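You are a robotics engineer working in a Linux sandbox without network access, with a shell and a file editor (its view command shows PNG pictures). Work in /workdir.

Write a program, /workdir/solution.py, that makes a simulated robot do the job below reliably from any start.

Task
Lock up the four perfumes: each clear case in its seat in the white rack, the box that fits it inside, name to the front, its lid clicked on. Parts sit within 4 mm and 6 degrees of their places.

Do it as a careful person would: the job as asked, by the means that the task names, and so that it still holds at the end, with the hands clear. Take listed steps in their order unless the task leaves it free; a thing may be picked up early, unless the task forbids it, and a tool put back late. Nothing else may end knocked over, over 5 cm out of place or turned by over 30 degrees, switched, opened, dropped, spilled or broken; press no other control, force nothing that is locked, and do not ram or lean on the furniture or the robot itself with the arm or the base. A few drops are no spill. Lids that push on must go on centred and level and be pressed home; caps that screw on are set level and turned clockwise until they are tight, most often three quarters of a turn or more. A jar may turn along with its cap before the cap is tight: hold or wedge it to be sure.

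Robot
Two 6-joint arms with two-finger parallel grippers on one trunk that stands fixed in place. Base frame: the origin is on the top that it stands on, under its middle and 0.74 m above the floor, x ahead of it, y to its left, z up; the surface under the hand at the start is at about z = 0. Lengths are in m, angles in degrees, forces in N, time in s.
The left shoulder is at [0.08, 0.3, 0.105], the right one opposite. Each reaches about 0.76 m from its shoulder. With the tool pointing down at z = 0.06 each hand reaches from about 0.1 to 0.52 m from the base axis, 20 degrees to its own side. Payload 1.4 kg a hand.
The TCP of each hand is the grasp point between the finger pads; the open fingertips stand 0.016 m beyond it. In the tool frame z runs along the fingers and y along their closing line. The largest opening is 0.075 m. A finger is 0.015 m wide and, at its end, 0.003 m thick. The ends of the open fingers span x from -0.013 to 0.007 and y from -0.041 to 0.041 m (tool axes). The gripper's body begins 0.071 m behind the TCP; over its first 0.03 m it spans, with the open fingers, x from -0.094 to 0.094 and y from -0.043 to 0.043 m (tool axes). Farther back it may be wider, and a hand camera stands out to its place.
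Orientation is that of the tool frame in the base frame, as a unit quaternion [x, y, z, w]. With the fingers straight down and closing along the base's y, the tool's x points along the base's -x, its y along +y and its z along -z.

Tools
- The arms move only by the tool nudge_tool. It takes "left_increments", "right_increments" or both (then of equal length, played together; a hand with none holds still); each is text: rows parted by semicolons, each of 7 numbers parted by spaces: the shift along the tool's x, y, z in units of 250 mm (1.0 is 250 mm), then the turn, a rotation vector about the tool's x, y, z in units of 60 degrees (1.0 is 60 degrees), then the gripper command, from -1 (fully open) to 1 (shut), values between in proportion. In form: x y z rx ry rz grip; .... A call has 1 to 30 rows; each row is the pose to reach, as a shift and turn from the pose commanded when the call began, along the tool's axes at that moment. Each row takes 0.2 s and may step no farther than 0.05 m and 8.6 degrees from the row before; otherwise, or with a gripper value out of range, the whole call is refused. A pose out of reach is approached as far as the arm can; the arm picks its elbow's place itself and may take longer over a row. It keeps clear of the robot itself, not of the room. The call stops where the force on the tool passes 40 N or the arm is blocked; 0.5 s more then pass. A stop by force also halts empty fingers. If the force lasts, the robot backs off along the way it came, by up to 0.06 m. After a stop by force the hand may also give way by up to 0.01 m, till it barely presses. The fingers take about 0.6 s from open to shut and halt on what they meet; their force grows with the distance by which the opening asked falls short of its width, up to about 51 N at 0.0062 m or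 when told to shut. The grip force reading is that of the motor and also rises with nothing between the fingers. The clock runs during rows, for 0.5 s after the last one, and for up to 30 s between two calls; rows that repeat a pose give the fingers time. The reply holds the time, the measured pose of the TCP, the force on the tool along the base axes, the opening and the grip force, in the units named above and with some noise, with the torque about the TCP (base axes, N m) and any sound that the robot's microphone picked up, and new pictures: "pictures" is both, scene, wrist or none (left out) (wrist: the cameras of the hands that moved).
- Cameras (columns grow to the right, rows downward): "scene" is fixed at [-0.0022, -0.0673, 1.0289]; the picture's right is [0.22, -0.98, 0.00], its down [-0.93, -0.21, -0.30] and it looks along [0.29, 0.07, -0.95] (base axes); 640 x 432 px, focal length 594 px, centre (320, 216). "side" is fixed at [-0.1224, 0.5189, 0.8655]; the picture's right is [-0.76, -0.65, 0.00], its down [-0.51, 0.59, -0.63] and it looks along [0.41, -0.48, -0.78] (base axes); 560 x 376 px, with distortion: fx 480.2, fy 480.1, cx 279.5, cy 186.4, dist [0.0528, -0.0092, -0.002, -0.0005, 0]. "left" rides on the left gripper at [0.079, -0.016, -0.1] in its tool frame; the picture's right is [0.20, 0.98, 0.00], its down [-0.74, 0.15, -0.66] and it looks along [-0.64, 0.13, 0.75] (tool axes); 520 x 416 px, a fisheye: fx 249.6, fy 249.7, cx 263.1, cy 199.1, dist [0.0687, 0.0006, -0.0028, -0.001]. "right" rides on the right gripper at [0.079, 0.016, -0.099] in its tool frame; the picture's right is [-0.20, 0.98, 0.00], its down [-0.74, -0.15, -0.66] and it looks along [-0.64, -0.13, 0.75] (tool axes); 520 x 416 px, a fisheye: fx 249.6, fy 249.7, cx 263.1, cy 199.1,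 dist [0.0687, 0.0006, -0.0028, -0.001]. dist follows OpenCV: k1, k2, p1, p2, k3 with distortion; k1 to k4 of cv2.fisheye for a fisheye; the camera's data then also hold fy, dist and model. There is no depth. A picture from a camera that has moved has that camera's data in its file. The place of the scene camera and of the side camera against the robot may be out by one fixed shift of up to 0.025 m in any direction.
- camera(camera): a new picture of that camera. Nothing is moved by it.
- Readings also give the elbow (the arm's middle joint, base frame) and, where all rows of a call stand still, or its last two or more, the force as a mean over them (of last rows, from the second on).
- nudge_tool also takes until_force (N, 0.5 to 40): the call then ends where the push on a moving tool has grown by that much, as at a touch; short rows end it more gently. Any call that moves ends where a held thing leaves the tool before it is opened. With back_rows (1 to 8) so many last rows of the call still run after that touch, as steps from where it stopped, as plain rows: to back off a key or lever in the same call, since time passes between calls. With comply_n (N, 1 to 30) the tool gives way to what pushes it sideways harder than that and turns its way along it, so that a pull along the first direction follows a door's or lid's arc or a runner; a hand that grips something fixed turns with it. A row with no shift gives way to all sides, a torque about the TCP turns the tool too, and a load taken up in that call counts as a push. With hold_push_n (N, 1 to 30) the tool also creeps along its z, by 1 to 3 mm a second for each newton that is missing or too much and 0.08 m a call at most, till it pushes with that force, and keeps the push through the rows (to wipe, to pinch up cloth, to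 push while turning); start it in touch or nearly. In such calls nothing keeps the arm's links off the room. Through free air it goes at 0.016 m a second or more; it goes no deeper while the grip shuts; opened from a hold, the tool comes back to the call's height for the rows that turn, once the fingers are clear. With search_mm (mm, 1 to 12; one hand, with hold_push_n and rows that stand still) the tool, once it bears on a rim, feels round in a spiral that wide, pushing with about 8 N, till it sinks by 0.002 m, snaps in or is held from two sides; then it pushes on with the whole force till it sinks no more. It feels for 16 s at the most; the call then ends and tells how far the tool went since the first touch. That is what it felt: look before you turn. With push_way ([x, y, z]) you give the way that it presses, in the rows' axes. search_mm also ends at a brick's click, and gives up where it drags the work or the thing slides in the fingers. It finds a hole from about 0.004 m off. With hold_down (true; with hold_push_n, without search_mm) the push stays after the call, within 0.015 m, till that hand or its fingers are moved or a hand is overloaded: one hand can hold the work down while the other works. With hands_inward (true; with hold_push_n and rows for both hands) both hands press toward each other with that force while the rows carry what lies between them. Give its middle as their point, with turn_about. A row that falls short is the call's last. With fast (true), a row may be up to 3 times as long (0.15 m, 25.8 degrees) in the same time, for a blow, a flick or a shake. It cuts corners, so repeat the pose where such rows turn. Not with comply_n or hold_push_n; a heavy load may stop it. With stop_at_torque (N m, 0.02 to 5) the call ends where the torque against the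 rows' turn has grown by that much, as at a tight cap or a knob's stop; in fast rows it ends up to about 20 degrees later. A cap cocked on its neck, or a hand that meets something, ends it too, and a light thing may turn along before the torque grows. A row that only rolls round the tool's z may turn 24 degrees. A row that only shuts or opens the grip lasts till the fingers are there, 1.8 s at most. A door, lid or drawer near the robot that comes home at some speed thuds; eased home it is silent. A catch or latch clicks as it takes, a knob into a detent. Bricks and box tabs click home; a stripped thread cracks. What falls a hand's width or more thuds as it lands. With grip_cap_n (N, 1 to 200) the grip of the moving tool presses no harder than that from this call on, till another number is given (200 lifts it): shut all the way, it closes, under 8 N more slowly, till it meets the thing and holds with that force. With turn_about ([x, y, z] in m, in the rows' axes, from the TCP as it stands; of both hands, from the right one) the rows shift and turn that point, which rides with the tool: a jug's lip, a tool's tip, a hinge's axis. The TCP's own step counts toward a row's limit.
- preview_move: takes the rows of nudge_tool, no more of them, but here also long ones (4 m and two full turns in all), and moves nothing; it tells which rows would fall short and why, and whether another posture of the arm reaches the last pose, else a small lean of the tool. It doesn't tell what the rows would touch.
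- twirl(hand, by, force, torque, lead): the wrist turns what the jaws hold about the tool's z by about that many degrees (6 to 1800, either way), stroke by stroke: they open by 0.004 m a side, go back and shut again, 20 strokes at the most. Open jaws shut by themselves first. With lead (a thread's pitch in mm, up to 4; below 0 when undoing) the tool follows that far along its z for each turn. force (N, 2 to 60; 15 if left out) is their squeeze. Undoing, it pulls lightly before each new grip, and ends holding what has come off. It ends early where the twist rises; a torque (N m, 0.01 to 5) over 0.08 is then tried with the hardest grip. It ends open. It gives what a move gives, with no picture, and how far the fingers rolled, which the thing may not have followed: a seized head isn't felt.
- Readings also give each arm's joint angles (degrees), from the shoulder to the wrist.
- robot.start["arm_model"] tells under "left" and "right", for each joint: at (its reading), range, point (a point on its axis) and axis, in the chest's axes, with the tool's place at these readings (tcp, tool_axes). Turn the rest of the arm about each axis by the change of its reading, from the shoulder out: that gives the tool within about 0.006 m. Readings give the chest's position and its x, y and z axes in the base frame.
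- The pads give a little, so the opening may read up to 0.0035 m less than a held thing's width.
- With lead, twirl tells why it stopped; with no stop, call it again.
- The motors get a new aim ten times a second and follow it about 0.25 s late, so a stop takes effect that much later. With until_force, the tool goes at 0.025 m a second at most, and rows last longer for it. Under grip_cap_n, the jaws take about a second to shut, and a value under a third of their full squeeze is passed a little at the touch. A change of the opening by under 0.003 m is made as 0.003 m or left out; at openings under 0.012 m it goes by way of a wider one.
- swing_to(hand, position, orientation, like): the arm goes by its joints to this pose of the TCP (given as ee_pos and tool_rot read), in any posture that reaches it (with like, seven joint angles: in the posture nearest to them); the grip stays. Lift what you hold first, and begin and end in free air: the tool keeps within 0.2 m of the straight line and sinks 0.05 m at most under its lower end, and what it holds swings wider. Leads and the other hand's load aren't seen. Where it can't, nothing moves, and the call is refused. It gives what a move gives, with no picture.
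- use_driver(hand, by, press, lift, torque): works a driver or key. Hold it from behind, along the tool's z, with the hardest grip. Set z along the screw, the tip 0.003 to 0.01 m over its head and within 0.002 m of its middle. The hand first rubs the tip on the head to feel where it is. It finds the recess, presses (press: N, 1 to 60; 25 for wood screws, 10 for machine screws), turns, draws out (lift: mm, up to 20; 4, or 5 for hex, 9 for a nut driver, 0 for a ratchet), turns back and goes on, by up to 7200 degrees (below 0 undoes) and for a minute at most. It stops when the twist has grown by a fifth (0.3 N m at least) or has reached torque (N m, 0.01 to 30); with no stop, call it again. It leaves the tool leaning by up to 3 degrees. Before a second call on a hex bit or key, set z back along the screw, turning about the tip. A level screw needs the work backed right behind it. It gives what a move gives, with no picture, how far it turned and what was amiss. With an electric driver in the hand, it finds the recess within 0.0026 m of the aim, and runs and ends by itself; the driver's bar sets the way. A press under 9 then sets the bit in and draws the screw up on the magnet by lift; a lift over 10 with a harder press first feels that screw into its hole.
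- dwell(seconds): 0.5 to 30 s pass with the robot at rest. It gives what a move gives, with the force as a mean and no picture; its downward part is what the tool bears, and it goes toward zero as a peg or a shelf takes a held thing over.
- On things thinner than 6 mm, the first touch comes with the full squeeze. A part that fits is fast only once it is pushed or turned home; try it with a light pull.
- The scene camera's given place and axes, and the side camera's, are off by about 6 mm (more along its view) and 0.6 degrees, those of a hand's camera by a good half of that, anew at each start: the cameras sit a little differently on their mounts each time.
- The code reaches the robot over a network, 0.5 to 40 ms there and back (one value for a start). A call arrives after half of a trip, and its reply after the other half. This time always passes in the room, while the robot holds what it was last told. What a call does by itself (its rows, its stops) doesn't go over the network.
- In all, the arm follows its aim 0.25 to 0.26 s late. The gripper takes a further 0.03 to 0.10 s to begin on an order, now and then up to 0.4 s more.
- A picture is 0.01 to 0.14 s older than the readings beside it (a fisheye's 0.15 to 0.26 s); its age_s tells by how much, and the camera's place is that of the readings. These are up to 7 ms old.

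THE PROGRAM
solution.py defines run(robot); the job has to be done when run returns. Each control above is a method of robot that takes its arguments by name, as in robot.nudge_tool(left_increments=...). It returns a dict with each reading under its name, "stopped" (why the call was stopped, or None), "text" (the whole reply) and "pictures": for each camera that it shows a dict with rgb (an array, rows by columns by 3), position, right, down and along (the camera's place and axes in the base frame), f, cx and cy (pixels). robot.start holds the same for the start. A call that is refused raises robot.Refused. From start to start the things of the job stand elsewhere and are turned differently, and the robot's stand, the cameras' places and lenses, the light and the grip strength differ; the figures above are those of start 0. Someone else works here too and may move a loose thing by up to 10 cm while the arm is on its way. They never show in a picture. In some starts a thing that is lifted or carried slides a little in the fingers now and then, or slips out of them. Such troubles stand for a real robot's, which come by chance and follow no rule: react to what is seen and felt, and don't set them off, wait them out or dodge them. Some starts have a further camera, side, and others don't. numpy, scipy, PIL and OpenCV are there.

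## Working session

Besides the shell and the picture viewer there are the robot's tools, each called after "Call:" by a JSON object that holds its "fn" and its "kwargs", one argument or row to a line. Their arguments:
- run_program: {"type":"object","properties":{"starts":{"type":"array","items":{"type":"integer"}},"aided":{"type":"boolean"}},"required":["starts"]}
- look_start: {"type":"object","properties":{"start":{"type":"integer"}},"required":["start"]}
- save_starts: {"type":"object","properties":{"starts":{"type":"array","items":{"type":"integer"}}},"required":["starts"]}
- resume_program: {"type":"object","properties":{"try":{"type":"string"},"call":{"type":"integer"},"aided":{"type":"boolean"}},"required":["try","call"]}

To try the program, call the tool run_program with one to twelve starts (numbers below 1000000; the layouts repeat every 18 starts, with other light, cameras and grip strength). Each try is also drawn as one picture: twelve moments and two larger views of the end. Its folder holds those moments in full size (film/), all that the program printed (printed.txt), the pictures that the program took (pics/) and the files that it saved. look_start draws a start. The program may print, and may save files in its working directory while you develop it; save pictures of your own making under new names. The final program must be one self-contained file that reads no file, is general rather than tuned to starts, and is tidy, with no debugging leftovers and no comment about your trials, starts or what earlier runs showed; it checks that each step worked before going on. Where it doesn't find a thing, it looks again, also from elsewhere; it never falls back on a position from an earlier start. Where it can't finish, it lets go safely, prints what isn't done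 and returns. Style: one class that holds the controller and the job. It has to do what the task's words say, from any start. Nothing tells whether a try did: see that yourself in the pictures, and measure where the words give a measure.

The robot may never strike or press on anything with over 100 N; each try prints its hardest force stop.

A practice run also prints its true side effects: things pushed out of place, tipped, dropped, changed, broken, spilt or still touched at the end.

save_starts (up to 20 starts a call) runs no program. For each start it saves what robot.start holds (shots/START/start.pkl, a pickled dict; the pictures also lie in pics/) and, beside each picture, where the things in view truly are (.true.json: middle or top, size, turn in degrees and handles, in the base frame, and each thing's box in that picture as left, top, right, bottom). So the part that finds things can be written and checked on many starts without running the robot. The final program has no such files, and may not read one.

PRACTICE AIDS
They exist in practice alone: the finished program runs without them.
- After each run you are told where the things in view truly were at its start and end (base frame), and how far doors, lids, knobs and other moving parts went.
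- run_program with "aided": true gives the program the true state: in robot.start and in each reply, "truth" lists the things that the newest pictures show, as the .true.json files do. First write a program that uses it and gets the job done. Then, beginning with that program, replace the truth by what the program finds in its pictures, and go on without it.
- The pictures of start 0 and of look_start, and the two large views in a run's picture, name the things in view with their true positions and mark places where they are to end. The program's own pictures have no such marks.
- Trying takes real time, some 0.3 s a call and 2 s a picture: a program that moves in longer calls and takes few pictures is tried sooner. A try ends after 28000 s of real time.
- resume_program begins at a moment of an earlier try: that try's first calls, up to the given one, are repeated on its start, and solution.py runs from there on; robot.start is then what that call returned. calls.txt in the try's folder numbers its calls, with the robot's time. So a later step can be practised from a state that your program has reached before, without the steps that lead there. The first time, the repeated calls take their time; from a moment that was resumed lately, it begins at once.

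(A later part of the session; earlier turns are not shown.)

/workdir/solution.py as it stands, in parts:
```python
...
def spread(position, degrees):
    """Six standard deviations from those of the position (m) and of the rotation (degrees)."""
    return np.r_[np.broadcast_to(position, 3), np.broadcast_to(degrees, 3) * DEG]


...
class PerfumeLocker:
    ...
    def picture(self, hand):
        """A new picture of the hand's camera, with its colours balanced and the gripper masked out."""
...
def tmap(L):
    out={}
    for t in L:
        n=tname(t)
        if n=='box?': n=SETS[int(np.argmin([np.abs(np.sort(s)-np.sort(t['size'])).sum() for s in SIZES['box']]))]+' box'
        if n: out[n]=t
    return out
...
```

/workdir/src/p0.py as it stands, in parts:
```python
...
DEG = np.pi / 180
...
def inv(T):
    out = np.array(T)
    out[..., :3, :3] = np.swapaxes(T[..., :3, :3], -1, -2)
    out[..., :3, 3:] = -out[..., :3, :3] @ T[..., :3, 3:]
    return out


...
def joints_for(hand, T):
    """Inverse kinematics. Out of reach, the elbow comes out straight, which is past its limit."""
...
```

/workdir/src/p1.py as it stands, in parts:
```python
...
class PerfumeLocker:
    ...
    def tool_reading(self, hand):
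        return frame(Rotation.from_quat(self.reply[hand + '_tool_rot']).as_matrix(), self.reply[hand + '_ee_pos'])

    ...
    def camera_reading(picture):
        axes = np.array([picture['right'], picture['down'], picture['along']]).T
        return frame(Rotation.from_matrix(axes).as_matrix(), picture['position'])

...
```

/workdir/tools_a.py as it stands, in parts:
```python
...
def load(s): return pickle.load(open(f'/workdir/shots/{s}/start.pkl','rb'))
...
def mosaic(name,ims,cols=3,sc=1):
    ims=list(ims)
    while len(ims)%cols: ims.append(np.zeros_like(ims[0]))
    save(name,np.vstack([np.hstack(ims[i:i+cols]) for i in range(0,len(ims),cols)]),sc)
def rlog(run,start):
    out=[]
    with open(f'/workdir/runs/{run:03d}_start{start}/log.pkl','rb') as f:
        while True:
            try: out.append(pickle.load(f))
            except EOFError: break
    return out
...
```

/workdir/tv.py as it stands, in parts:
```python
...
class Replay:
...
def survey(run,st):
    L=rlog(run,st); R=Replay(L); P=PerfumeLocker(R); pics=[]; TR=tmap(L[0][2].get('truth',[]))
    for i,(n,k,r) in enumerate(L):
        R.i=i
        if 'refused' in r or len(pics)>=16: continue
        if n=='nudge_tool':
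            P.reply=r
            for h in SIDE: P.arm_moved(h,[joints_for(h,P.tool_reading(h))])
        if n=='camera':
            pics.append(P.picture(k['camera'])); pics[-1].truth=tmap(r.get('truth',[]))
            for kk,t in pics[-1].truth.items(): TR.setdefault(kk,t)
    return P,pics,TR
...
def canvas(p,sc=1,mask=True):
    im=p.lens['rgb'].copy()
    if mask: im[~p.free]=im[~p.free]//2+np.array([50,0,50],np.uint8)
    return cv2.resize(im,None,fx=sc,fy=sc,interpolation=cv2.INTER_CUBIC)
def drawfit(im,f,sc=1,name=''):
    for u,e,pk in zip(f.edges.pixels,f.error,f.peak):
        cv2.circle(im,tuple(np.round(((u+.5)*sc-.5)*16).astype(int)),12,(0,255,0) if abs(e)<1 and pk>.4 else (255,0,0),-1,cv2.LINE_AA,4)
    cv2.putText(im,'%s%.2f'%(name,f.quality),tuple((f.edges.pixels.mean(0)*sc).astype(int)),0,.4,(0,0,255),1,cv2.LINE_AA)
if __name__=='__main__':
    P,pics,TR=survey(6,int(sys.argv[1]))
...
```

Call:
{"fn": "run_program", "kwargs": {
  "starts": [2,15],
  "aided": true
}}

```text
start 2: the program ran to its end; ended at 445 s after 186 calls; force stops 0; side effects: sc case0 is still touched; picture: runs/009_start2/film.png
truly, at the start (base frame, m): perfume rack middle [0.412, -0.052, 0.011], turned -89.0 degrees; tall security case middle [0.339, 0.332, 0.054], turned -86.0 degrees; perfume box middle [0.489, -0.3, 0.059], turned 157.0 degrees; slim security case middle [0.429, 0.212, 0.046], turned 107.0 degrees; perfume box middle [0.283, -0.367, 0.051], turned -62.0 degrees; broad security case middle [0.478, 0.301, 0.038], turned -98.0 degrees; perfume box middle [0.361, -0.295, 0.043], turned 75.0 degrees; squat security case middle [0.354, 0.2, 0.03], turned -95.0 degrees; perfume box middle [0.363, -0.434, 0.035], turned -124.0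 degrees; tall case lid middle [0.229, -0.102, 0.015], turned -95.0 degrees; slim case lid middle [0.271, 0.066, 0.015], turned -123.0 degrees; broad case lid middle [0.303, -0.197, 0.015], turned -122.0 degrees; squat case lid middle [0.246, 0.177, 0.015], turned 62.0 degrees; buff tester bottle middle [0.43, 0.44, 0.037], turned -99.0 degrees; bottle pump middle [0.33, 0.453, 0.052], turned -90.0 degrees; pump holder middle [0.33, 0.485, 0.028], turned -90.0 degrees
truly, at the end (base frame, m): perfume rack middle [0.412, -0.052, 0.011], turned -89.0 degrees; tall security case middle [0.339, 0.332, 0.054], turned -86.0 degrees; perfume box middle [0.489, -0.3, 0.059], turned 157.0 degrees; slim security case middle [0.411, 0.013, 0.054], turned 91.0 degrees; perfume box middle [0.283, -0.367, 0.051], turned -62.0 degrees; broad security case middle [0.412, -0.077, 0.046], turned 91.0 degrees; perfume box middle [0.361, -0.295, 0.043], turned 75.0 degrees; squat security case middle [0.414, -0.178, 0.038], turned -89.0 degrees; perfume box middle [0.363, -0.434, 0.035], turned -124.0 degrees; tall case lid middle [0.229, -0.102, 0.015], turned -95.0 degrees; slim case lid middle [0.271, 0.066, 0.015], turned -123.0 degrees; broad case lid middle [0.303, -0.197, 0.015], turned -122.0 degrees; squat case lid middle [0.246, 0.177, 0.015], turned 62.0 degrees; bottle pump middle [0.33, 0.453, 0.052], turned -90.0 degrees; buff tester bottle middle [0.43, 0.44, 0.037], turned -99.0 degrees; pump holder middle [0.33, 0.485, 0.028], turned -90.0 degrees
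> [ 0.4 -0.1  0.   0.1  0.1 -0.9] n 2 h 9.6
[157 384s]  pic 40 rack:0.69/159! tal:0.93/74 tab:0.92/65 brl:1.00/41 sll:0.58/33! sqc:0.73/90 brc:0.57/79! *slc:0.73/88 d[-0.   0.1  0.1 -0.  -0.   0.1]
[159 390s]  settle [-1.1  1.   0.   0.4 -0.1 -0.8] -> [ 0.1  0.3  0.   0.2  0.1 -0.9] n 2 h 10.0
[160 393s]  moved l dq [-0.  -0.6  0.2 -0.2  0.1 -0.1] F [-0.9  0.5  0.3] rel [ 0.8  0.3 12.8  0.4 -0.2 -0.9]
[162 395s]  pic 41 rack:0.72/160! tal:0.92/74 tab:0.91/64 brl:1.00/39 sll:0.73/33! sqc:0.69/89 brc:0.70/79 *slc:0.70/84 d[0.1 0.1 0.2 0.  0.1 0.1]
[164 399s]  settle [ 1.6 -1.   0.  -0.3 -0.   0.1] -> [-0.2  0.2  0.  -0.   0.3 -0.4] n 1 h 11.5
[165 399s]  pic 42 rack:0.72/153! tal:0.95/74 tab:0.93/73 brl:1.00/45 sll:0.57/30! sqc:0.68/80 brc:0.70/76 *slc:0.77/87 d[-0.   0.3 -0.1  0.2  0.  -0.3]
[167 405s]  settle [-1.6  1.1  0.   0.4  0.2 -0.6] -> [-0.1 -0.2  0.  -0.   0.3 -1. ] n 2 h 10.6
[168 405s]  pic 43 rack:0.68/155! tal:0.95/74 tab:0.93/69 brl:1.00/43 sll:0.61/31! sqc:0.69/83 brc:0.65/78 *slc:0.74/89 d[ 0.  -0.6 -0.  -0.6 -0.  -0.6]
[170 412s]  settle [-1.6 -0.1  0.  -0.3  0.3 -1.6] -> [-0.1 -0.1  0.  -0.3  0.2 -0.6] n 2 h 9.5
[171 412s]  pic 44 rack:0.73/157 tab:0.93/80 tal:0.93/74 brl:1.00/45 sll:0.48/29! sqc:0.76/78 brc:0.55/76! *slc:0.77/88 d[ 0.1  0.3  0.   0.3 -0.1  0.2]
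[173 418s]  settle [-1.7  1.3  0.   0.3  0.  -0.2] -> [-0.2  0.2  0.  -0.1  0.1 -0.4] n 2 h 9.1
[174 418s]  pic 45 rack:0.72/158! tab:0.94/80 tal:0.93/74 brl:1.00/45 sll:0.50/30! brc:0.63/76! sqc:0.73/78 *slc:0.75/88 d[-0.1  0.3 -0.   0.2 -0.   0. ]
[176 424s]  settle [-1.   0.9  0.   0.3 -0.1 -0.3] -> [ 0.3  0.3  0.   0.1 -0.1 -0.3] n 2 h 9.3
[177 426s]  moved l dq [-0.1  0.1  0.   0.  -0.1 -0.1] F [-0.7  1.4  0.5] rel [ 1.4  1.5  8.4  0.9 -0.6 -0.4]
[178 428s]  moved l dq [-0.  -0.1 -0.5  0.8  0.2  0.3] F [ 0.9 -0.5  1.9] rel [ 1.4  1.3  1.5  0.1 -0.3  0.3]
[180 431s]  moved l dq [ 0.1  0.5  0.8 -0.1 -0.3 -0.2] F [-5.5  3.8 -4.9] rel 
[181 431s]  pic 46 rack:0.70/189! tab:0.98/88 tal:0.91/74 sqc:0.67/132 sll:0.74/47! brc:0.68/111 sqb:1.00/24 brl:1.00/18! brb:1.00/18! *slc:0.86/105 d[-1.8  0.   0.6  0.2  0.  -0.5] off[  2.1  -0.3   0.7  -0.3   0.7 179.5]
[181 431s] PLAN tall case left c0.1 w43 t20 half0 at [328.3 331.7] 
[184 439s]  pic 47 rack:1.00/102 *tac:0.79/138 d[ 3.2 -3.5 -0.3 -0.2  0.3 -1.1]
[185 442s]  moved l dq [-0.1  0.4 -0.3 -0.  -0.1  0. ] F [2.2 1.2 0.9] rel 
[186 445s]  grip 44.8 f17.6 centre 3.0
TROUBLE tall case the grip missed
calls 186 pics 47 real 404 cpu 22

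start 15: the program ran to its end; ended at 344 s after 138 calls; force stops 0; side effects: sc case3 is still touched; picture: runs/009_start15/film.png
truly, at the start (base frame, m): perfume rack middle [0.401, 0.054, 0.011], turned -100.0 degrees; tall security case middle [0.348, 0.396, 0.054], turned -82.0 degrees; perfume box middle [0.435, -0.234, 0.059], turned -114.0 degrees; slim security case middle [0.436, 0.286, 0.046], turned -150.0 degrees; perfume box middle [0.259, -0.326, 0.051], turned 137.0 degrees; broad security case middle [0.449, 0.382, 0.038], turned 117.0 degrees; perfume box middle [0.3, -0.184, 0.043], turned -91.0 degrees; squat security case middle [0.335, 0.3, 0.03], turned -95.0 degrees; perfume box middle [0.556, -0.315, 0.035], turned 15.0 degrees; tall case lid middle [0.286, 0.013, 0.015], turned 178.0 degrees; slim case lid middle [0.273, 0.108, 0.015], turned -88.0 degrees; broad case lid middle [0.202, -0.054, 0.015], turned -71.0 degrees; squat case lid middle [0.216, 0.204, 0.015], turned -103.0 degrees; buff tester bottle middle [0.43, 0.54, 0.037], turned -99.0 degrees; bottle pump middle [0.33, 0.553, 0.052], turned -90.0 degrees; swab pot middle [0.495, 0.58, 0.039], turned 90.0 degrees
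truly, at the end (base frame, m): perfume rack middle [0.401, 0.054, 0.011], turned -100.0 degrees; tall security case middle [0.348, 0.396, 0.054], turned -82.0 degrees; perfume box middle [0.435, -0.234, 0.059], turned -114.0 degrees; slim security case middle [0.436, 0.286, 0.046], turned -150.0 degrees; perfume box middle [0.259, -0.326, 0.051], turned 137.0 degrees; broad security case middle [0.449, 0.382, 0.038], turned 117.0 degrees; perfume box middle [0.3, -0.184, 0.043], turned -91.0 degrees; squat security case middle [0.38, -0.067, 0.052], turned 82.0 degrees; perfume box middle [0.556, -0.315, 0.035], turned 15.0 degrees; tall case lid middle [0.286, 0.013, 0.015], turned 178.0 degrees; slim case lid middle [0.273, 0.108, 0.015], turned -88.0 degrees; broad case lid middle [0.202, -0.054, 0.015], turned -71.0 degrees; squat case lid middle [0.216, 0.204, 0.015], turned -103.0 degrees; perfume rack leaflet middle [0.616, 0.046, 0.133], turned -92.0 degrees
/84 sqb:1.00/63 tal:0.94/31 brb:1.00/26 *sqc:0.94/90 d[ 0.1  0.  -0.   0.1 -0.  -0. ]
[90 231s]  settle [-1.2  0.6  0.  -0.   0.2 -0.2] -> [-0.5 -0.4  0.  -0.  -0.1 -0.7] n 6 h 9.3
[91 231s]  pic 24 brl:1.00/79 rack:0.64/86! sqb:1.00/54 tal:0.91/33 brb:1.00/25 *sqc:0.97/89 d[-0.1 -0.   0.   0.  -0.  -0.1]
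[94 240s]  settle [-1.7 -2.   0.  -0.3  0.2 -0.5] -> [-0.2 -0.5  0.  -0.4 -0.1  0.3] n 3 h 10.4
[95 240s]  pic 25 brl:1.00/71 rack:0.69/86! sqb:1.00/48 tal:0.94/31 brb:1.00/26 *sqc:0.94/88 d[ 0.  -0.   0.1 -0.1  0.   0. ]
[102 261s]  settle [-0.6 -1.9  0.  -0.5  0.   0.4] -> [-0.3  0.1  0.  -0.2 -0.1 -0.5] n 7 h 10.1
[103 261s]  pic 26 brl:1.00/76 rack:0.65/85! sqb:1.00/63 tal:0.94/31 brb:1.00/25 *sqc:0.97/88 d[-0.   0.  -0.   0.1  0.1 -0. ]
[105 267s]  settle [-0.5 -1.7  0.  -0.1  0.1 -0.5] -> [ 0.2  0.5  0.  -0.1 -0.1  0.3] n 2 h 12.6
[106 267s]  pic 27 brl:1.00/67 rack:0.72/83! sqb:1.00/54 tal:0.93/28 brb:1.00/27 *sqc:0.93/89 d[-0.  0. -0. -0. -0.  0.]
[109 277s]  settle [-0.1 -0.7  0.  -0.1  0.   0.4] -> [ 0.   0.2  0.  -0.2 -0.1  0.7] n 3 h 11.0
[110 280s]  moved l dq [ 0.  -0.8 -0.  -0.   0.1 -0.1] F [-2.   1.6  0.6] rel [ 0.   0.5 16.  -0.1 -0.   0.7]
[112 281s]  pic 28 brl:1.00/68 rack:0.75/87 sqb:1.00/42 tal:0.88/33 brb:1.00/23 *sqc:0.96/78 d[ 0.2 -0.  -0.1 -0.1 -0.1  0. ]
[117 295s]  settle [-0.1 -1.4  0.  -0.3  0.  -0. ] -> [-0.2 -0.3  0.   0.1  0.1 -0.7] n 4 h 9.9
[118 295s]  pic 29 brl:1.00/68 rack:0.72/85! sqb:1.00/53 tal:0.90/31 brb:1.00/27 *sqc:0.89/88 d[-0.1  0.   0.   0.   0.  -0. ]
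[123 310s]  settle [-0.4 -2.2  0.   0.1  0.1 -0.8] -> [0.4 0.3 0.  0.1 0.  0.5] n 5 h 9.1
[124 310s]  pic 30 rack:0.64/85! brl:1.00/62 sqb:1.00/43 tal:0.93/29 brb:1.00/27 tab:0.68/25! *sqc:0.92/89 d[ 0.1  0.1 -0.1  0.2  0.   0. ]
[127 319s]  settle [-0.  -1.   0.   0.3  0.1  0.5] -> [0.1 0.  0.  0.1 0.  0.8] n 3 h 6.8
[128 319s]  pic 31 rack:0.71/86! brl:0.98/62 sqb:1.00/40 tal:0.97/29 tab:0.73/30! brb:1.00/26 *sqc:0.87/86 d[-0.1 -0.2  0.1 -0.2  0.  -0. ]
[132 331s]  settle [-0.4 -1.7  0.  -0.2  0.2  0.9] -> [-0.2 -0.1  0.   0.1  0.1  0.3] n 4 h 9.0
[133 331s]  pic 32 rack:0.69/85! brl:0.98/62 sqb:1.00/43 tal:0.90/29 brb:1.00/28 tab:0.79/24! *sqc:0.93/89 d[ 0.1  0.1 -0.   0.1 -0.1 -0.1]
[136 340s]  settle [-0.4 -1.3  0.   0.2  0.2  0.4] -> [ 0.1 -0.1  0.   0.   0.   0.6] n 3 h 8.9
[137 343s]  moved l dq [ 0.  -0.8  0.  -0.1  0.1 -0. ] F [-2.4  1.9  0.4] rel [ 0.3  0.1 15.7  0.1  0.1  0.6]
TROUBLE squat case it does not go in
calls 138 pics 32 real 324 cpu 19
```

```bash
cd /workdir; head -75 runs/009_start2/printed.txt | cut -c1-230; echo; head -30 runs/009_start15/printed.txt | cut -c1-230
```

```text
[30 73s] PLAN squat case right c1.2 w43 t40 half1 at [341.6 195.9] 
[33 92s]  pic 13 sql:1.00/63 rack:0.85/34 slc:0.92/88 tac:0.66/82 brc:0.91/67 *sqc:0.90/150 d[-1.6 -0.4 -4.7 -0.   0.2  0.1]
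[34 95s]  moved r dq [-0.1 -0.5  0.2 -0.   0.2 -0.1] F [3.4 3.5 1.9] rel 
[35 99s]  grip 42.5 f17.1 centre 0.0
[36 100s]  moved r dq [-0.  -0.4  0.3  0.2 -0.3  0. ] F [-4.6 -5.8 -1.8] rel [377.9  52.9  27.3  -0.2  -0.1  -5.3]
[37 100s]  pic 14 sql:0.96/53 slc:0.89/105 brc:0.62/89! tac:0.89/57 rack:1.00/20 *sqc:0.85/74 d[ 0.7  0.7 -0.   1.  -0.4  0.2]
[39 106s]  pic 15 rack:0.83/185 sll:0.70/79! tal:1.00/74 sql:1.00/37 brl:0.95/37 slc:0.70/102 brc:0.76/78 *sqc:0.92/65 d[ 0.1 -0.4 -0.  -0.3 -0.1 -0.4]
[44 120s]  settle [1.1 3.5 0.  0.5 0.2 0.2] -> [-0.5  0.3  0.  -0.3  0.4  0.3] n 4 h 10.0
[45 120s]  pic 16 rack:0.81/183 sll:0.67/79! tal:1.00/70 sql:1.00/32 slc:0.83/95 brc:0.62/78! brl:0.78/23! *sqc:0.89/72 d[ 0.1 -0.1  0.1 -0.1 -0.1 -0.1]
[47 126s]  settle [-0.4 -0.7  0.  -0.1  0.2  0.2] -> [-0.   0.2  0.  -0.4  0.2 -0.1] n 2 h 10.7
[48 126s]  pic 17 rack:0.78/167 sll:0.67/79! tal:1.00/72 sql:1.00/36 slc:0.84/86 brc:0.64/78! brl:0.82/22! *sqc:0.88/68 d[ 0.1 -0.2 -0.  -0.  -0.  -0.1]
[52 138s]  settle [-0.1 -2.4  0.  -0.4  0.1 -0.2] -> [ 0.2 -0.2  0.  -0.6  0.   0.4] n 4 h 10.7
[53 138s]  pic 18 rack:0.83/179 sll:0.66/79! tal:1.00/66 sql:1.00/34 slc:0.78/97 brc:0.68/78 brl:0.82/22! *sqc:0.94/70 d[-0.  -0.1 -0.  -0.   0.1 -0. ]
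[57 150s]  settle [ 0.5 -2.   0.  -0.5 -0.1  0.3] -> [ 0.  -0.2  0.  -0.6  0.1  0.3] n 4 h 10.3
[58 150s]  pic 19 rack:0.83/179 sll:0.68/79! tal:1.00/64 sql:1.00/32 slc:0.77/99 brc:0.74/78 brl:0.77/22! *sqc:0.95/73 d[-0. -0.  0. -0. -0.  0.]
[61 159s]  settle [ 0.2 -2.3  0.  -0.5 -0.   0.3] -> [ 0.3  0.2  0.  -0.5  0.   0.2] n 3 h 10.6
[62 162s]  moved r dq [ 0.   0.1  0.1 -0.3 -0.5 -0. ] F [-2.3  0.2 -0.9] rel [ 1.6  2.1  7.8  0.8 -0.2  0.2]
[63 164s]  moved r dq [ 0.2  0.1 -0.4  0.3 -0.6  0.2] F [1.7 0.1 1.6] rel [ 1.6 -0.2  0.9  0.1 -0.3 -0. ]
[65 168s]  moved r dq [ 0.1  0.6  0.4  0.3 -0.3 -0.4] F [-1.6  1.3 -2.9] rel 
[66 168s]  pic 20 rack:0.84/201 sll:0.73/52! tal:1.00/47 slc:0.74/116 sql:1.00/26 brb:1.00/26 tab:0.94/32 brc:0.60/78! tac:0.73/15! *sqc:0.85/132 d[ 1.8 -2.3  0.2 -0.1 -0.3 -0.1] off[  -2.3    2.     0.7   -0.3   -0.  -180. ]
[66 168s] PLAN broad case left c1.8 w43 t25 half0 at [468.7 298. ] 
[70 180s]  pic 21 tac:0.45/138! slc:0.29/79! *brc:0.86/146 d[-2.5  7.6 -3.4  0.3  0.   1.2]
[71 183s]  moved l dq [ 0.2  1.  -0.2  0.1 -0.1 -0.1] F [ 2.5 -0.6 -0.7] rel 
[72 187s]  grip 42.9 f17.6 centre 0.0
[73 188s]  moved l dq [0.1 0.1 0.6 0.1 0.2 0. ] F [-0.7  0.6 -1. ] rel [382.3 -61.3  20.8   1.5  -0.3  -7.9]
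[74 188s]  pic 22 tac:0.72/138 slc:0.85/68 *brc:0.97/77 d[ 0.4  2.7 -0.7 -0.7 -0.5 -0.5]
[77 201s]  pic 23 rack:0.45/121! tal:0.95/74 brl:0.94/86 tab:0.95/44 slb:1.00/44 sqc:0.89/79 *brc:0.78/79 d[-0.   0.5 -2.3  0.4 -0.2  0.2]
[81 212s]  settle [-3.1  0.8  0.   0.3  0.2  0.1] -> [-0.3 -0.1  0.   0.  -0.4 -0.1] n 3 h 9.8
[82 212s]  pic 24 rack:0.66/119! tal:0.97/74 brl:0.94/86 slb:0.97/35 tab:0.95/43 sqc:0.78/79 *brc:0.85/79 d[-0.3 -0.9  0.1 -0.5  0.1 -0.4]
[85 222s]  settle [ 0.3 -0.5  0.  -0.6  0.  -0.3] -> [ 0.   0.5  0.  -0.5 -0.4  0.2] n 3 h 8.8
[86 222s]  pic 25 rack:0.70/117! tal:0.96/73 brl:0.94/86 tab:0.95/44 slb:0.97/37 sqc:0.74/77 *brc:0.82/84 d[ 0.  -0.1 -0.  -0.2 -0.  -0.1]
[89 231s]  settle [ 2.1 -0.2  0.  -0.9 -0.2  0.3] -> [-0.2 -0.2  0.  -0.7 -0.3 -0.7] n 3 h 9.3
[90 231s]  pic 26 rack:0.71/119! tal:0.95/74 brl:0.94/86 tab:0.98/42 slb:1.00/34 sqc:0.75/84 *brc:0.84/80 d[ 0.1  0.  -0.1 -0.  -0.  -0.1]
[93 241s]  settle [ 1.6 -1.6  0.  -1.1 -0.2 -0.8] -> [ 0.  -0.1  0.  -0.9 -0.4  0.6] n 3 h 9.4
[94 241s]  pic 27 rack:0.68/118! tal:0.96/70 brl:0.95/86 tab:0.98/44 slb:0.97/39 sqc:0.68/77 *brc:0.81/83 d[-0.   0.1  0.   0.  -0.   0.1]
[96 247s]  settle [ 2.3 -0.7  0.  -1.1 -0.2  0.8] -> [-0.3  0.2  0.  -0.6 -0.1  0.1] n 2 h 9.3
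[97 250s]  moved l dq [ 0.  -0.7 -0.   0.2 -0.  -0. ] F [-5.6  4.  -1.1] rel [-0.7 -0.6 14.8 -0.8  0.   0. ]
[99 252s]  pic 28 rack:0.67/121! tal:0.96/74 brl:0.97/86 tab:0.95/42 slb:0.97/35 sqc:0.74/78 *brc:0.94/79 d[ 0.   0.5 -0.   0.5  0.  -0.3]
[108 278s]  settle [-1.9  1.6  0.   0.4  0.1 -0. ] -> [-0.4  0.1  0.   0.3 -0.3 -0.8] n 8 h 11.3
[109 278s]  pic 29 rack:0.75/118 tal:0.97/74 brl:0.93/86 tab:0.98/42 slb:1.00/36 sqc:0.70/84 *brc:0.88/84 d[-0.1 -0.2  0.1 -0.2 -0.1  0.4]
[115 296s]  settle [ 5.2 -1.4  0.  -0.2 -0.1 -0.1] -> [-0.3  0.4  0.   0.5  0.5  0.2] n 6 h 10.8
[116 296s]  pic 30 rack:0.76/120 tal:0.96/74 brl:0.95/86 tab:0.95/43 slb:0.97/36 sqc:0.85/79 *brc:0.80/84 d[-0.  -0.3 -0.  -0.3  0.1 -0. ]
[119 306s]  settle [ 1.7 -1.3  0.  -0.2  0.6  0.1] -> [ 0.1  0.1  0.   0.2  0.4 -0.3] n 3 h 10.1
[120 306s]  pic 31 rack:0.78/120 tal:0.97/74 brl:0.95/86 tab:0.95/43 slb:1.00/36 sqc:0.88/80 *brc:0.80/84 d[-0.  -0.1 -0.  -0.1  0.  -0. ]
[124 317s]  settle [ 2.3 -1.1  0.  -0.2  0.6 -0.3] -> [ 0.1  0.4  0.   0.1  0.5 -0.3] n 4 h 7.3
[125 317s]  pic 32 rack:0.70/121! tal:0.96/74 brl:0.95/86 tab:0.93/42 slb:0.97/33 sqc:0.74/77 *brc:0.81/83 d[ 0. -0.  0. -0. -0. -0.]
[127 324s]  settle [ 2.2 -1.2  0.  -0.2  0.5 -0.2] -> [-0.5 -0.1  0.   0.3  0.7 -0.2] n 2 h 8.4
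[128 326s]  moved l dq [-0.1  0.  -0.2  0.2 -0.2 -0.1] F [ 2.9 -3.   1.9] rel [-1.  -0.6  9.8 -0.3  1.2 -0.4]
[129 328s]  moved l dq [ 0.  -0.3 -0.   0.3 -0.  -0.1] F [ 2.3 -2.8  3.5] rel [-0.8 -0.8  1.   0.1 -0.  -0.1]
[131 332s]  moved l dq [ 0.2  0.8  0.6  0.  -0.2 -0.1] F [ 2.5 -1.5 -0.4] rel 
[132 332s]  pic 33 rack:0.78/144 tal:0.97/74 tab:0.95/58 brl:0.96/49 sqc:0.68/112 sqb:1.00/27 brb:0.91/23 *brc:0.83/103 d[ 2.6  1.2 -0.3 -0.   0.   0.2] off[ 4.1  0.4  0.7 -0.3 -0.  -0. ]
[132 332s] PLAN slim case left c0.1 w43 t20 half1 at [418.6 209.2] 
[135 337s]  pic 34 tal:0.91/74 rack:0.89/108 sql:0.77/82 sll:0.96/80 tab:0.97/59 brc:1.00/20 *slc:0.90/138 d[-2.2 -3.3  0.1 -0.5 -0.1  0.7]
[136 340s]  moved l dq [-0.1 -0.3  0.3 -0.4  0.2 -0.1] F [-2.4  2.5 -1.5] rel 
[137 343s]  grip 42.9 f17.4 centre 2.2
[138 345s]  moved l dq [-0.   0.2  0.3  0.3 -0.1 -0. ] F [ 1.8 -0.8  0.4] rel [201.8 -19.   21.2   0.1  -0.3  16.7]
[139 345s]  pic 35 brl:0.99/86 slb:0.94/84 tal:0.88/74 sll:0.93/80 sql:0.65/55! rack:0.97/59 brb:0.76/25! *slc:0.98/85 d[ 1.3 -0.2 -0.3  1.1 -0.6  0.2]
[141 349s]  pic 36 rack:0.80/152 tab:0.91/77 tal:0.93/74 brl:1.00/49 sll:0.56/27! sqc:0.72/81 brc:0.68/79 *slc:0.75/88 d[ 0.3  0.7  0.3  0.4 -0.   0. ]
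[146 363s]  settle [ 0.5 -0.7  0.  -0.3 -0.1  0.1] -> [ 0.  -0.2  0.  -0.1  0.1 -0.1] n 4 h 8.8
[147 363s]  pic 37 rack:0.69/158! tab:0.92/76 tal:0.93/74 brl:1.00/42 sll:0.61/31! brc:0.54/78! sqc:0.79/82 *slc:0.85/88 d[ 0.3  0.3  0.2  0.1 -0.1 -0.1]
[149 369s]  settle [-1.   1.3  0.   0.4 -0.1 -0. ] -> [ 0.   0.3  0.   0.2 -0.  -0.2] n 2 h 9.7
[150 369s]  pic 38 rack:0.67/158! tal:0.93/74 tab:0.90/73 brl:1.00/42 sll:0.77/30! sqc:0.75/81 brc:0.54/79! *slc:0.75/88 d[ 0.1  0.1  0.   0.  -0.  -0.2]
[153 378s]  settle [-1.   1.5  0.   0.5 -0.1 -0.3] -> [-0.4  0.2  0.   0.1  0.1 -1. ] n 3 h 9.7
[154 378s]  pic 39 rack:0.69/159! tal:0.93/74 tab:0.91/65 brl:1.00/42 sll:0.64/33! sqc:0.74/92 brc:0.56/80! *slc:0.74/87 d[ 0.   0.  -0.  -0.   0.  -0.1]
[156 384s]  settle [-1.3  1.   0.   0.4  0.  -1. ] -> [ 0.4 -0.1  0.   0.1  0.1 -0.9] n 2 h 9.6
[157 384s]  pic 40 rack:0.69/159! tal:0.93/74 tab:0.92/65 brl:1.00/41 sll:0.58/33! sqc:0.73/90 brc:0.57/79! *slc:0.73/88 d[-0.   0.1  0.1 -0.  -0.   0.1]
[159 390s]  settle [-1.1  1.   0.   0.4 -0.1 -0.8] -> [ 0.1  0.3  0.   0.2  0.1 -0.9] n 2 h 10.0
[160 393s]  moved l dq [-0.  -0.6  0.2 -0.2  0.1 -0.1] F [-0.9  0.5  0.3] rel [ 0.8  0.3 12.8  0.4 -0.2 -0.9]
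[162 395s]  pic 41 rack:0.72/160! tal:0.92/74 tab:0.91/64 brl:1.00/39 sll:0.73/33! sqc:0.69/89 brc:0.70/79 *slc:0.70/84 d[0.1 0.1 0.2 0.  0.1 0.1]
[164 399s]  settle [ 1.6 -1.   0.  -0.3 -0.   0.1] -> [-0.2  0.2  0.  -0.   0.3 -0.4] n 1 h 11.5
[165 399s]  pic 42 rack:0.72/153! tal:0.95/74 tab:0.93/73 brl:1.00/45 sll:0.57/30! sqc:0.68/80 brc:0.70/76 *slc:0.77/87 d[-0.   0.3 -0.1  0.2  0.  -0.3]
[167 405s]  settle [-1.6  1.1  0.   0.4  0.2 -0.6] -> [-0.1 -0.2  0.  -0.   0.3 -1. ] n 2 h 10.6
[168 405s]  pic 43 rack:0.68/155! tal:0.95/74 tab:0.93/69 brl:1.00/43 sll:0.61/31! sqc:0.69/83 brc:0.65/78 *slc:0.74/89 d[ 0.  -0.6 -0.  -0.6 -0.  -0.6]
[170 412s]  settle [-1.6 -0.1  0.  -0.3  0.3 -1.6] -> [-0.1 -0.1  0.  -0.3  0.2 -0.6] n 2 h 9.5
[171 412s]  pic 44 rack:0.73/157 tab:0.93/80 tal:0.93/74 brl:1.00/45 sll:0.48/29! sqc:0.76/78 brc:0.55/76! *slc:0.77/88 d[ 0.1  0.3  0.   0.3 -0.1  0.2]

[30 73s] PLAN squat case left c0.3 w43 t25 half0 at [343.5 299.6] 
[33 93s]  pic 13 sql:1.00/47 slc:0.86/138 tac:0.76/128 brc:0.89/79 rack:0.89/18! *sqc:0.85/150 d[ 0.3  4.4  0.7 -0.6 -0.2  0.4]
[34 96s]  moved l dq [ 0.1 -0.1  0.5 -0.3  0.   0. ] F [-1.1  1.  -1.4] rel 
[35 99s]  grip 42.6 f17.8 centre 0.0
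[36 101s]  moved l dq [ 0.   0.1  0.3 -0.  -0.  -0. ] F [-0.8  0.  -1.1] rel [357.3 109.8  22.1   0.2  -0.    4.6]
[37 101s]  pic 14 slc:0.87/142 brc:0.81/136 sql:0.97/31 tac:0.75/71 *sqc:0.85/81 d[-0.4  1.4 -1.   0.1  0.3  0.6]
[40 112s]  pic 15 sqb:0.97/80 brl:1.00/73 rack:0.87/76 brb:1.00/36 tal:0.95/22 *sqc:0.78/80 d[-0.1 -0.   0.5 -0.1 -0.4  0. ]
[44 123s]  settle [-2.3 -1.   0.  -0.1 -0.   0.3] -> [ 0.  -0.4  0.  -0.2 -0.4  0.1] n 3 h 12.6
[45 123s]  pic 16 brl:0.99/80 sqb:1.00/70 rack:0.76/86 tal:0.97/32 brb:1.00/25 *sqc:0.91/90 d[-0.2 -0.4  0.4 -0.1 -0.1 -0.5]
[50 138s]  settle [-2.2 -3.6 -0.  -0.5 -0.1 -0.7] -> [-0.4 -0.3  0.  -0.1 -0.4 -0.2] n 5 h 9.6
[51 138s]  pic 17 brl:0.99/70 rack:0.80/83 sqb:1.00/68 tal:0.94/31 brb:1.00/27 *sqc:0.94/88 d[ 0.   0.   0.1  0.1 -0.1 -0. ]
[56 153s]  settle [ 0.5 -0.5  0.  -0.1 -0.6 -0.2] -> [-0.2 -0.1  0.  -0.2 -0.4  0.5] n 5 h 10.1
[57 155s]  moved l dq [-0.  -0.8 -0.2  0.2  0.1 -0.1] F [-1.5  1.9  0.7] rel [-0.7  0.  16.5 -0.2 -0.3  0.5]
[59 157s]  pic 18 brl:0.99/73 rack:0.66/86! sqb:1.00/43 tal:0.91/34 brb:1.00/23 *sqc:0.94/79 d[ 0.1 -0.1 -0.  -0.1 -0.  -0.1]
[63 168s]  settle [-1.2  0.1  0.  -0.2  0.1  0.2] -> [-0.4 -0.2  0.  -0.  -0.1 -0.5] n 3 h 10.4
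[64 168s]  pic 19 brl:1.00/76 rack:0.73/86! sqb:1.00/54 tal:0.90/31 brb:1.00/25 *sqc:0.96/90 d[-0.3 -0.1  0.1  0.   0.1 -0.1]
[66 174s]  settle [-1.6 -1.2  0.  -0.   0.2 -0.6] -> [-0.3  0.   0.  -0.3 -0.1  0.5] n 2 h 11.0
[67 174s]  pic 20 brl:1.00/68 rack:0.84/85 sqb:1.00/51 tal:0.94/31 brb:1.00/27 *sqc:0.97/90 d[ 0.  -0.  -0.  -0.1 -0.   0.1]
[70 183s]  settle [-0.8 -1.7  0.  -0.4 -0.   0.6] -> [-0.3  0.2  0.  -0.3 -0.3  0.1] n 3 h 10.4
[71 183s]  pic 21 brl:1.00/70 rack:0.82/84 sqb:1.00/63 tal:0.94/31 brb:1.00/27 *sqc:0.95/88 d[-0.1 -0.1  0.1 -0.1 -0.1 -0. ]
[74 192s]  settle [-0.2 -1.8  0.  -0.4 -0.2 -0.1] -> [ 0.2  0.   0.   0.  -0.3 -0.7] n 3 h 9.3
[75 192s]  pic 22 brl:1.00/73 rack:0.79/84 sqb:1.00/64 tal:0.97/31 brb:1.00/25 *sqc:0.96/90 d[ 0.  -0.   0.   0.   0.  -0.1]
[80 207s]  settle [-0.2 -1.4  0.  -0.1 -0.2 -0.9] -> [-0.2 -0.3  0.  -0.2 -0.3 -0.7] n 5 h 10.5
[81 210s]  moved l dq [ 0.  -1.   0.3 -0.4  0.1  0.2] F [ 0.8 -1.8  2.6] rel [-0.1  0.3 15.4 -0.  -0.3 -0.6]
[83 212s]  pic 23 brl:1.00/71 rack:0.82/84 sqb:1.00/63 tal:0.94/31 brb:1.00/26 *sqc:0.94/90 d[ 0.1  0.  -0.   0.1 -0.  -0. ]
[90 231s]  settle [-1.2  0.6  0.  -0.   0.2 -0.2] -> [-0.5 -0.4  0.  -0.  -0.1 -0.7] n 6 h 9.3
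[91 231s]  pic 24 brl:1.00/79 rack:0.64/86! sqb:1.00/54 tal:0.91/33 brb:1.00/25 *sqc:0.97/89 d[-0.1 -0.   0.   0.  -0.  -0.1]
[94 240s]  settle [-1.7 -2.   0.  -0.3  0.2 -0.5] -> [-0.2 -0.5  0.  -0.4 -0.1  0.3] n 3 h 10.4
[95 240s]  pic 25 brl:1.00/71 rack:0.69/86! sqb:1.00/48 tal:0.94/31 brb:1.00/26 *sqc:0.94/88 d[ 0.  -0.   0.1 -0.1  0.   0. ]
[102 261s]  settle [-0.6 -1.9  0.  -0.5  0.   0.4] -> [-0.3  0.1  0.  -0.2 -0.1 -0.5] n 7 h 10.1
```

```bash
cd /workdir; cat > t26.py <<'E'
from tp import *
np.set_printoptions(precision=2,suppress=True,linewidth=200)
L=rlog(9,int(sys.argv[1])); P=PerfumeLocker(SimpleNamespace(start=L[0][2])); h=sys.argv[2]
for i in range(int(sys.argv[3]),int(sys.argv[4])):
    n,k,r=L[i]
    if n=='camera':
        d=r['pictures'][h]; q=joints_for(h,P.camera_reading(d)@inv(P.arms[h].camera)); print(i,'pic ',q/DEG,d.get('age_s'),r.get('t'))
    else:
        P.reply=r; q=joints_for(h,P.tool_reading(h)); print(i,'move',q/DEG,r[h+'_joint angles'],r['t'])
E
python3 t26.py 15 left 44 76
```

```text
44 move [ 46.84  41.59  56.67  65.32  70.79 -54.08] [46.9, 41.6, 0.0, 56.7, 65.4, 70.8, -54.1] 123.0
45 pic  [ 47.02  41.21  57.24  65.09  70.93 -54.  ] 0.193 None
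46 move [ 46.86  41.62  56.34  64.27  71.17 -53.16] [46.9, 41.5, 0.0, 56.6, 64.1, 71.2, -53.2] 126.1
47 move [ 46.86  42.34  56.31  65.21  70.98 -53.72] [46.8, 42.2, 0.0, 56.6, 65.0, 70.9, -53.7] 129.1
48 move [ 46.88  41.87  56.64  64.79  70.92 -53.11] [46.9, 41.9, 0.0, 56.6, 64.8, 70.9, -53.1] 132.0
49 move [ 46.8   41.91  56.57  64.85  70.87 -54.03] [46.8, 41.9, 0.0, 56.6, 64.8, 70.9, -54.0] 134.9
50 move [ 46.86  41.85  56.72  64.7   70.91 -53.79] [46.9, 41.9, 0.0, 56.6, 64.8, 70.9, -53.7] 137.9
51 pic  [ 47.02  41.5   57.27  64.54  71.05 -53.59] 0.188 None
52 move [ 46.93  41.99  56.47  64.9   71.3  -53.7 ] [46.9, 41.9, 0.0, 56.6, 64.8, 71.3, -53.7] 141.0
53 move [ 46.91  41.94  56.58  65.46  71.22 -53.05] [46.9, 42.0, 0.0, 56.5, 65.5, 71.2, -53.1] 143.9
54 move [ 46.9   41.98  56.51  64.78  71.15 -53.12] [46.9, 42.0, 0.0, 56.5, 64.8, 71.2, -53.1] 146.9
55 move [ 46.91  41.88  56.7   64.57  71.26 -53.1 ] [46.9, 42.0, 0.0, 56.5, 64.7, 71.2, -53.1] 149.8
56 move [ 46.92  41.93  56.6   65.09  71.19 -53.06] [46.9, 42.0, 0.0, 56.6, 65.1, 71.2, -53.1] 152.8
57 move [ 46.9   43.22  56.43  65.28  71.27 -53.14] [46.9, 43.2, 0.0, 56.6, 65.1, 71.2, -53.1] 155.4
58 move [ 46.83  43.09  56.48  65.14  71.24 -53.16] [46.8, 43.0, 0.0, 56.6, 65.1, 71.2, -53.1] 157.1
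59 pic  [ 46.97  42.66  57.16  64.85  71.34 -52.96] 0.217 None
60 move [ 46.89  42.96  56.74  65.    71.6  -53.22] [46.9, 43.0, 0.0, 56.7, 65.1, 71.6, -53.2] 159.2
61 move [ 46.88  41.87  56.64  65.14  70.96 -53.83] [46.9, 41.9, 0.0, 56.7, 65.1, 71.0, -53.9] 162.2
62 move [ 46.93  41.8   56.77  65.06  71.31 -53.83] [46.9, 41.8, 0.0, 56.8, 65.0, 71.3, -53.8] 165.1
63 move [ 46.93  41.84  56.73  65.07  71.29 -53.99] [46.9, 41.9, 0.0, 56.8, 65.1, 71.3, -54.0] 168.0
64 pic  [ 47.09  41.49  57.41  64.76  71.43 -53.89] 0.203 None
65 move [ 46.96  41.84  56.81  63.79  71.32 -53.12] [46.9, 41.9, 0.0, 56.7, 63.9, 71.3, -53.2] 171.1
66 move [ 46.96  41.85  56.79  64.71  71.33 -52.83] [47.0, 41.9, 0.0, 56.8, 64.7, 71.3, -52.8] 174.1
67 pic  [ 47.16  41.48  57.39  64.45  71.46 -52.66] 0.196 None
68 move [ 46.88  41.92  56.64  64.16  71.3  -53.32] [46.9, 41.9, 0.0, 56.8, 64.0, 71.3, -53.3] 177.4
69 move [ 46.91  41.75  56.99  64.59  70.77 -53.31] [46.9, 41.9, 0.0, 56.8, 64.7, 70.8, -53.3] 180.3
70 move [ 46.89  41.91  56.77  64.75  71.1  -53.4 ] [46.9, 41.9, 0.0, 56.8, 64.8, 71.1, -53.5] 183.2
71 pic  [ 47.04  41.56  57.27  64.59  71.18 -53.34] 0.202 None
72 move [ 46.93  41.95  56.65  64.83  71.59 -53.41] [46.9, 41.9, 0.0, 56.8, 64.8, 71.5, -53.5] 186.4
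73 move [ 46.97  41.86  56.89  64.69  71.13 -53.39] [47.0, 41.9, 0.0, 56.8, 64.8, 71.1, -53.5] 189.3
74 move [ 46.98  41.83  56.95  64.64  71.13 -54.14] [47.0, 41.9, 0.0, 56.8, 64.8, 71.1, -54.2] 192.2
75 pic  [ 47.14  41.55  57.45  64.47  71.21 -54.  ] 0.194 None
```

```bash
cd /workdir; cp solution.py v/sol9.py; cat > rp.py <<'E'
import sys,os,pickle,copy
from tools_a import *
run,st=int(sys.argv[1]),int(sys.argv[2])
src=open(sys.argv[3]).read(); G={}; exec(src,G)
L=rlog(run,st)
class End(Exception): pass
class R:
    Refused=End
    def __init__(s): s.start=L[0][2]; s.n=0; s.pics=0
    def __getattr__(s,name):
        def call(**kw):
            s.n+=1; s.pics+=name=='camera'
            if s.n>=len(L) or L[s.n][0]!=name: raise End(s.n)
            return L[s.n][2]
        return call
PL=G['PerfumeLocker']; tr=PL.track; f=open(f'runs/{run:03d}_start{st}/states.pkl','wb')
def track(s,p,slack=None):
    if slack is not None: pickle.dump((s.robot.pics,s.robot.n,{k:v for k,v in s.__dict__.items() if k not in('robot','reply')},slack),f); f.flush()
    return tr(s,p,slack)
PL.track=track
try: PL(R()).run()
except End as e: print('end',e)
E
python3 rp.py 9 2 v/sol9.py | tail -1 & python3 rp.py 9 15 v/sol9.py | tail -1; wait
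cat > ts.py <<'E'
from tv import *
import copy
np.set_printoptions(precision=1,suppress=True,linewidth=200)
MM=spread(.001,1)
def states(run,st):
    out={}
    with open(f'/workdir/runs/{run:03d}_start{st}/states.pkl','rb') as f:
        while True:
            try: s=pickle.load(f); out[s[0]]=s[1:]
            except EOFError: break
    return out
_C={}
def at(run,st,k):
    if (run,st) not in _C: _C[run,st]=(rlog(run,st),states(run,st))
    L,S=_C[run,st]; n,d,slack=S[k]; R=Replay(L); R.i=n
    P=PerfumeLocker(R); fresh=P.things; P.__dict__.update(copy.deepcopy(d))
    for nm,t in P.things.items(): t.outline=fresh[nm].outline
    P.reply=[r for nm,kw,r in L[:n] if nm=='nudge_tool'][-1]; h=L[n][1]['camera']; q=P.arms[h].q; side=P.arms[h].side
    p=P.picture(h); p.q=q; p.side=side; P.arms[h].q=q; P.arms[h].side=side; p.truth=tmap(L[n][2].get('truth',[]))
    return P,p,slack
if __name__=='__main__':
    run,st=int(sys.argv[1]),int(sys.argv[2]); ims=[]; sc=2 if len(sys.argv)<=7 else 1
    for k in map(int,sys.argv[3:]):
        P,p,slack=at(run,st,k); fits=P.track(p,slack); im=canvas(p,sc,False)
        for n,f in fits.items():
            if f is not None: drawfit(im,f,sc)
        cv2.putText(im,str(k),(5,20),0,.7,(255,255,0),2); ims.append(im)
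    mosaic('m0',ims,min(len(ims),2 if sc==2 else 4))
E
python3 ts.py 9 2 17 26 33 38
```

```text
TROUBLE squat case it does not go in
TROUBLE tall case the grip missed
```

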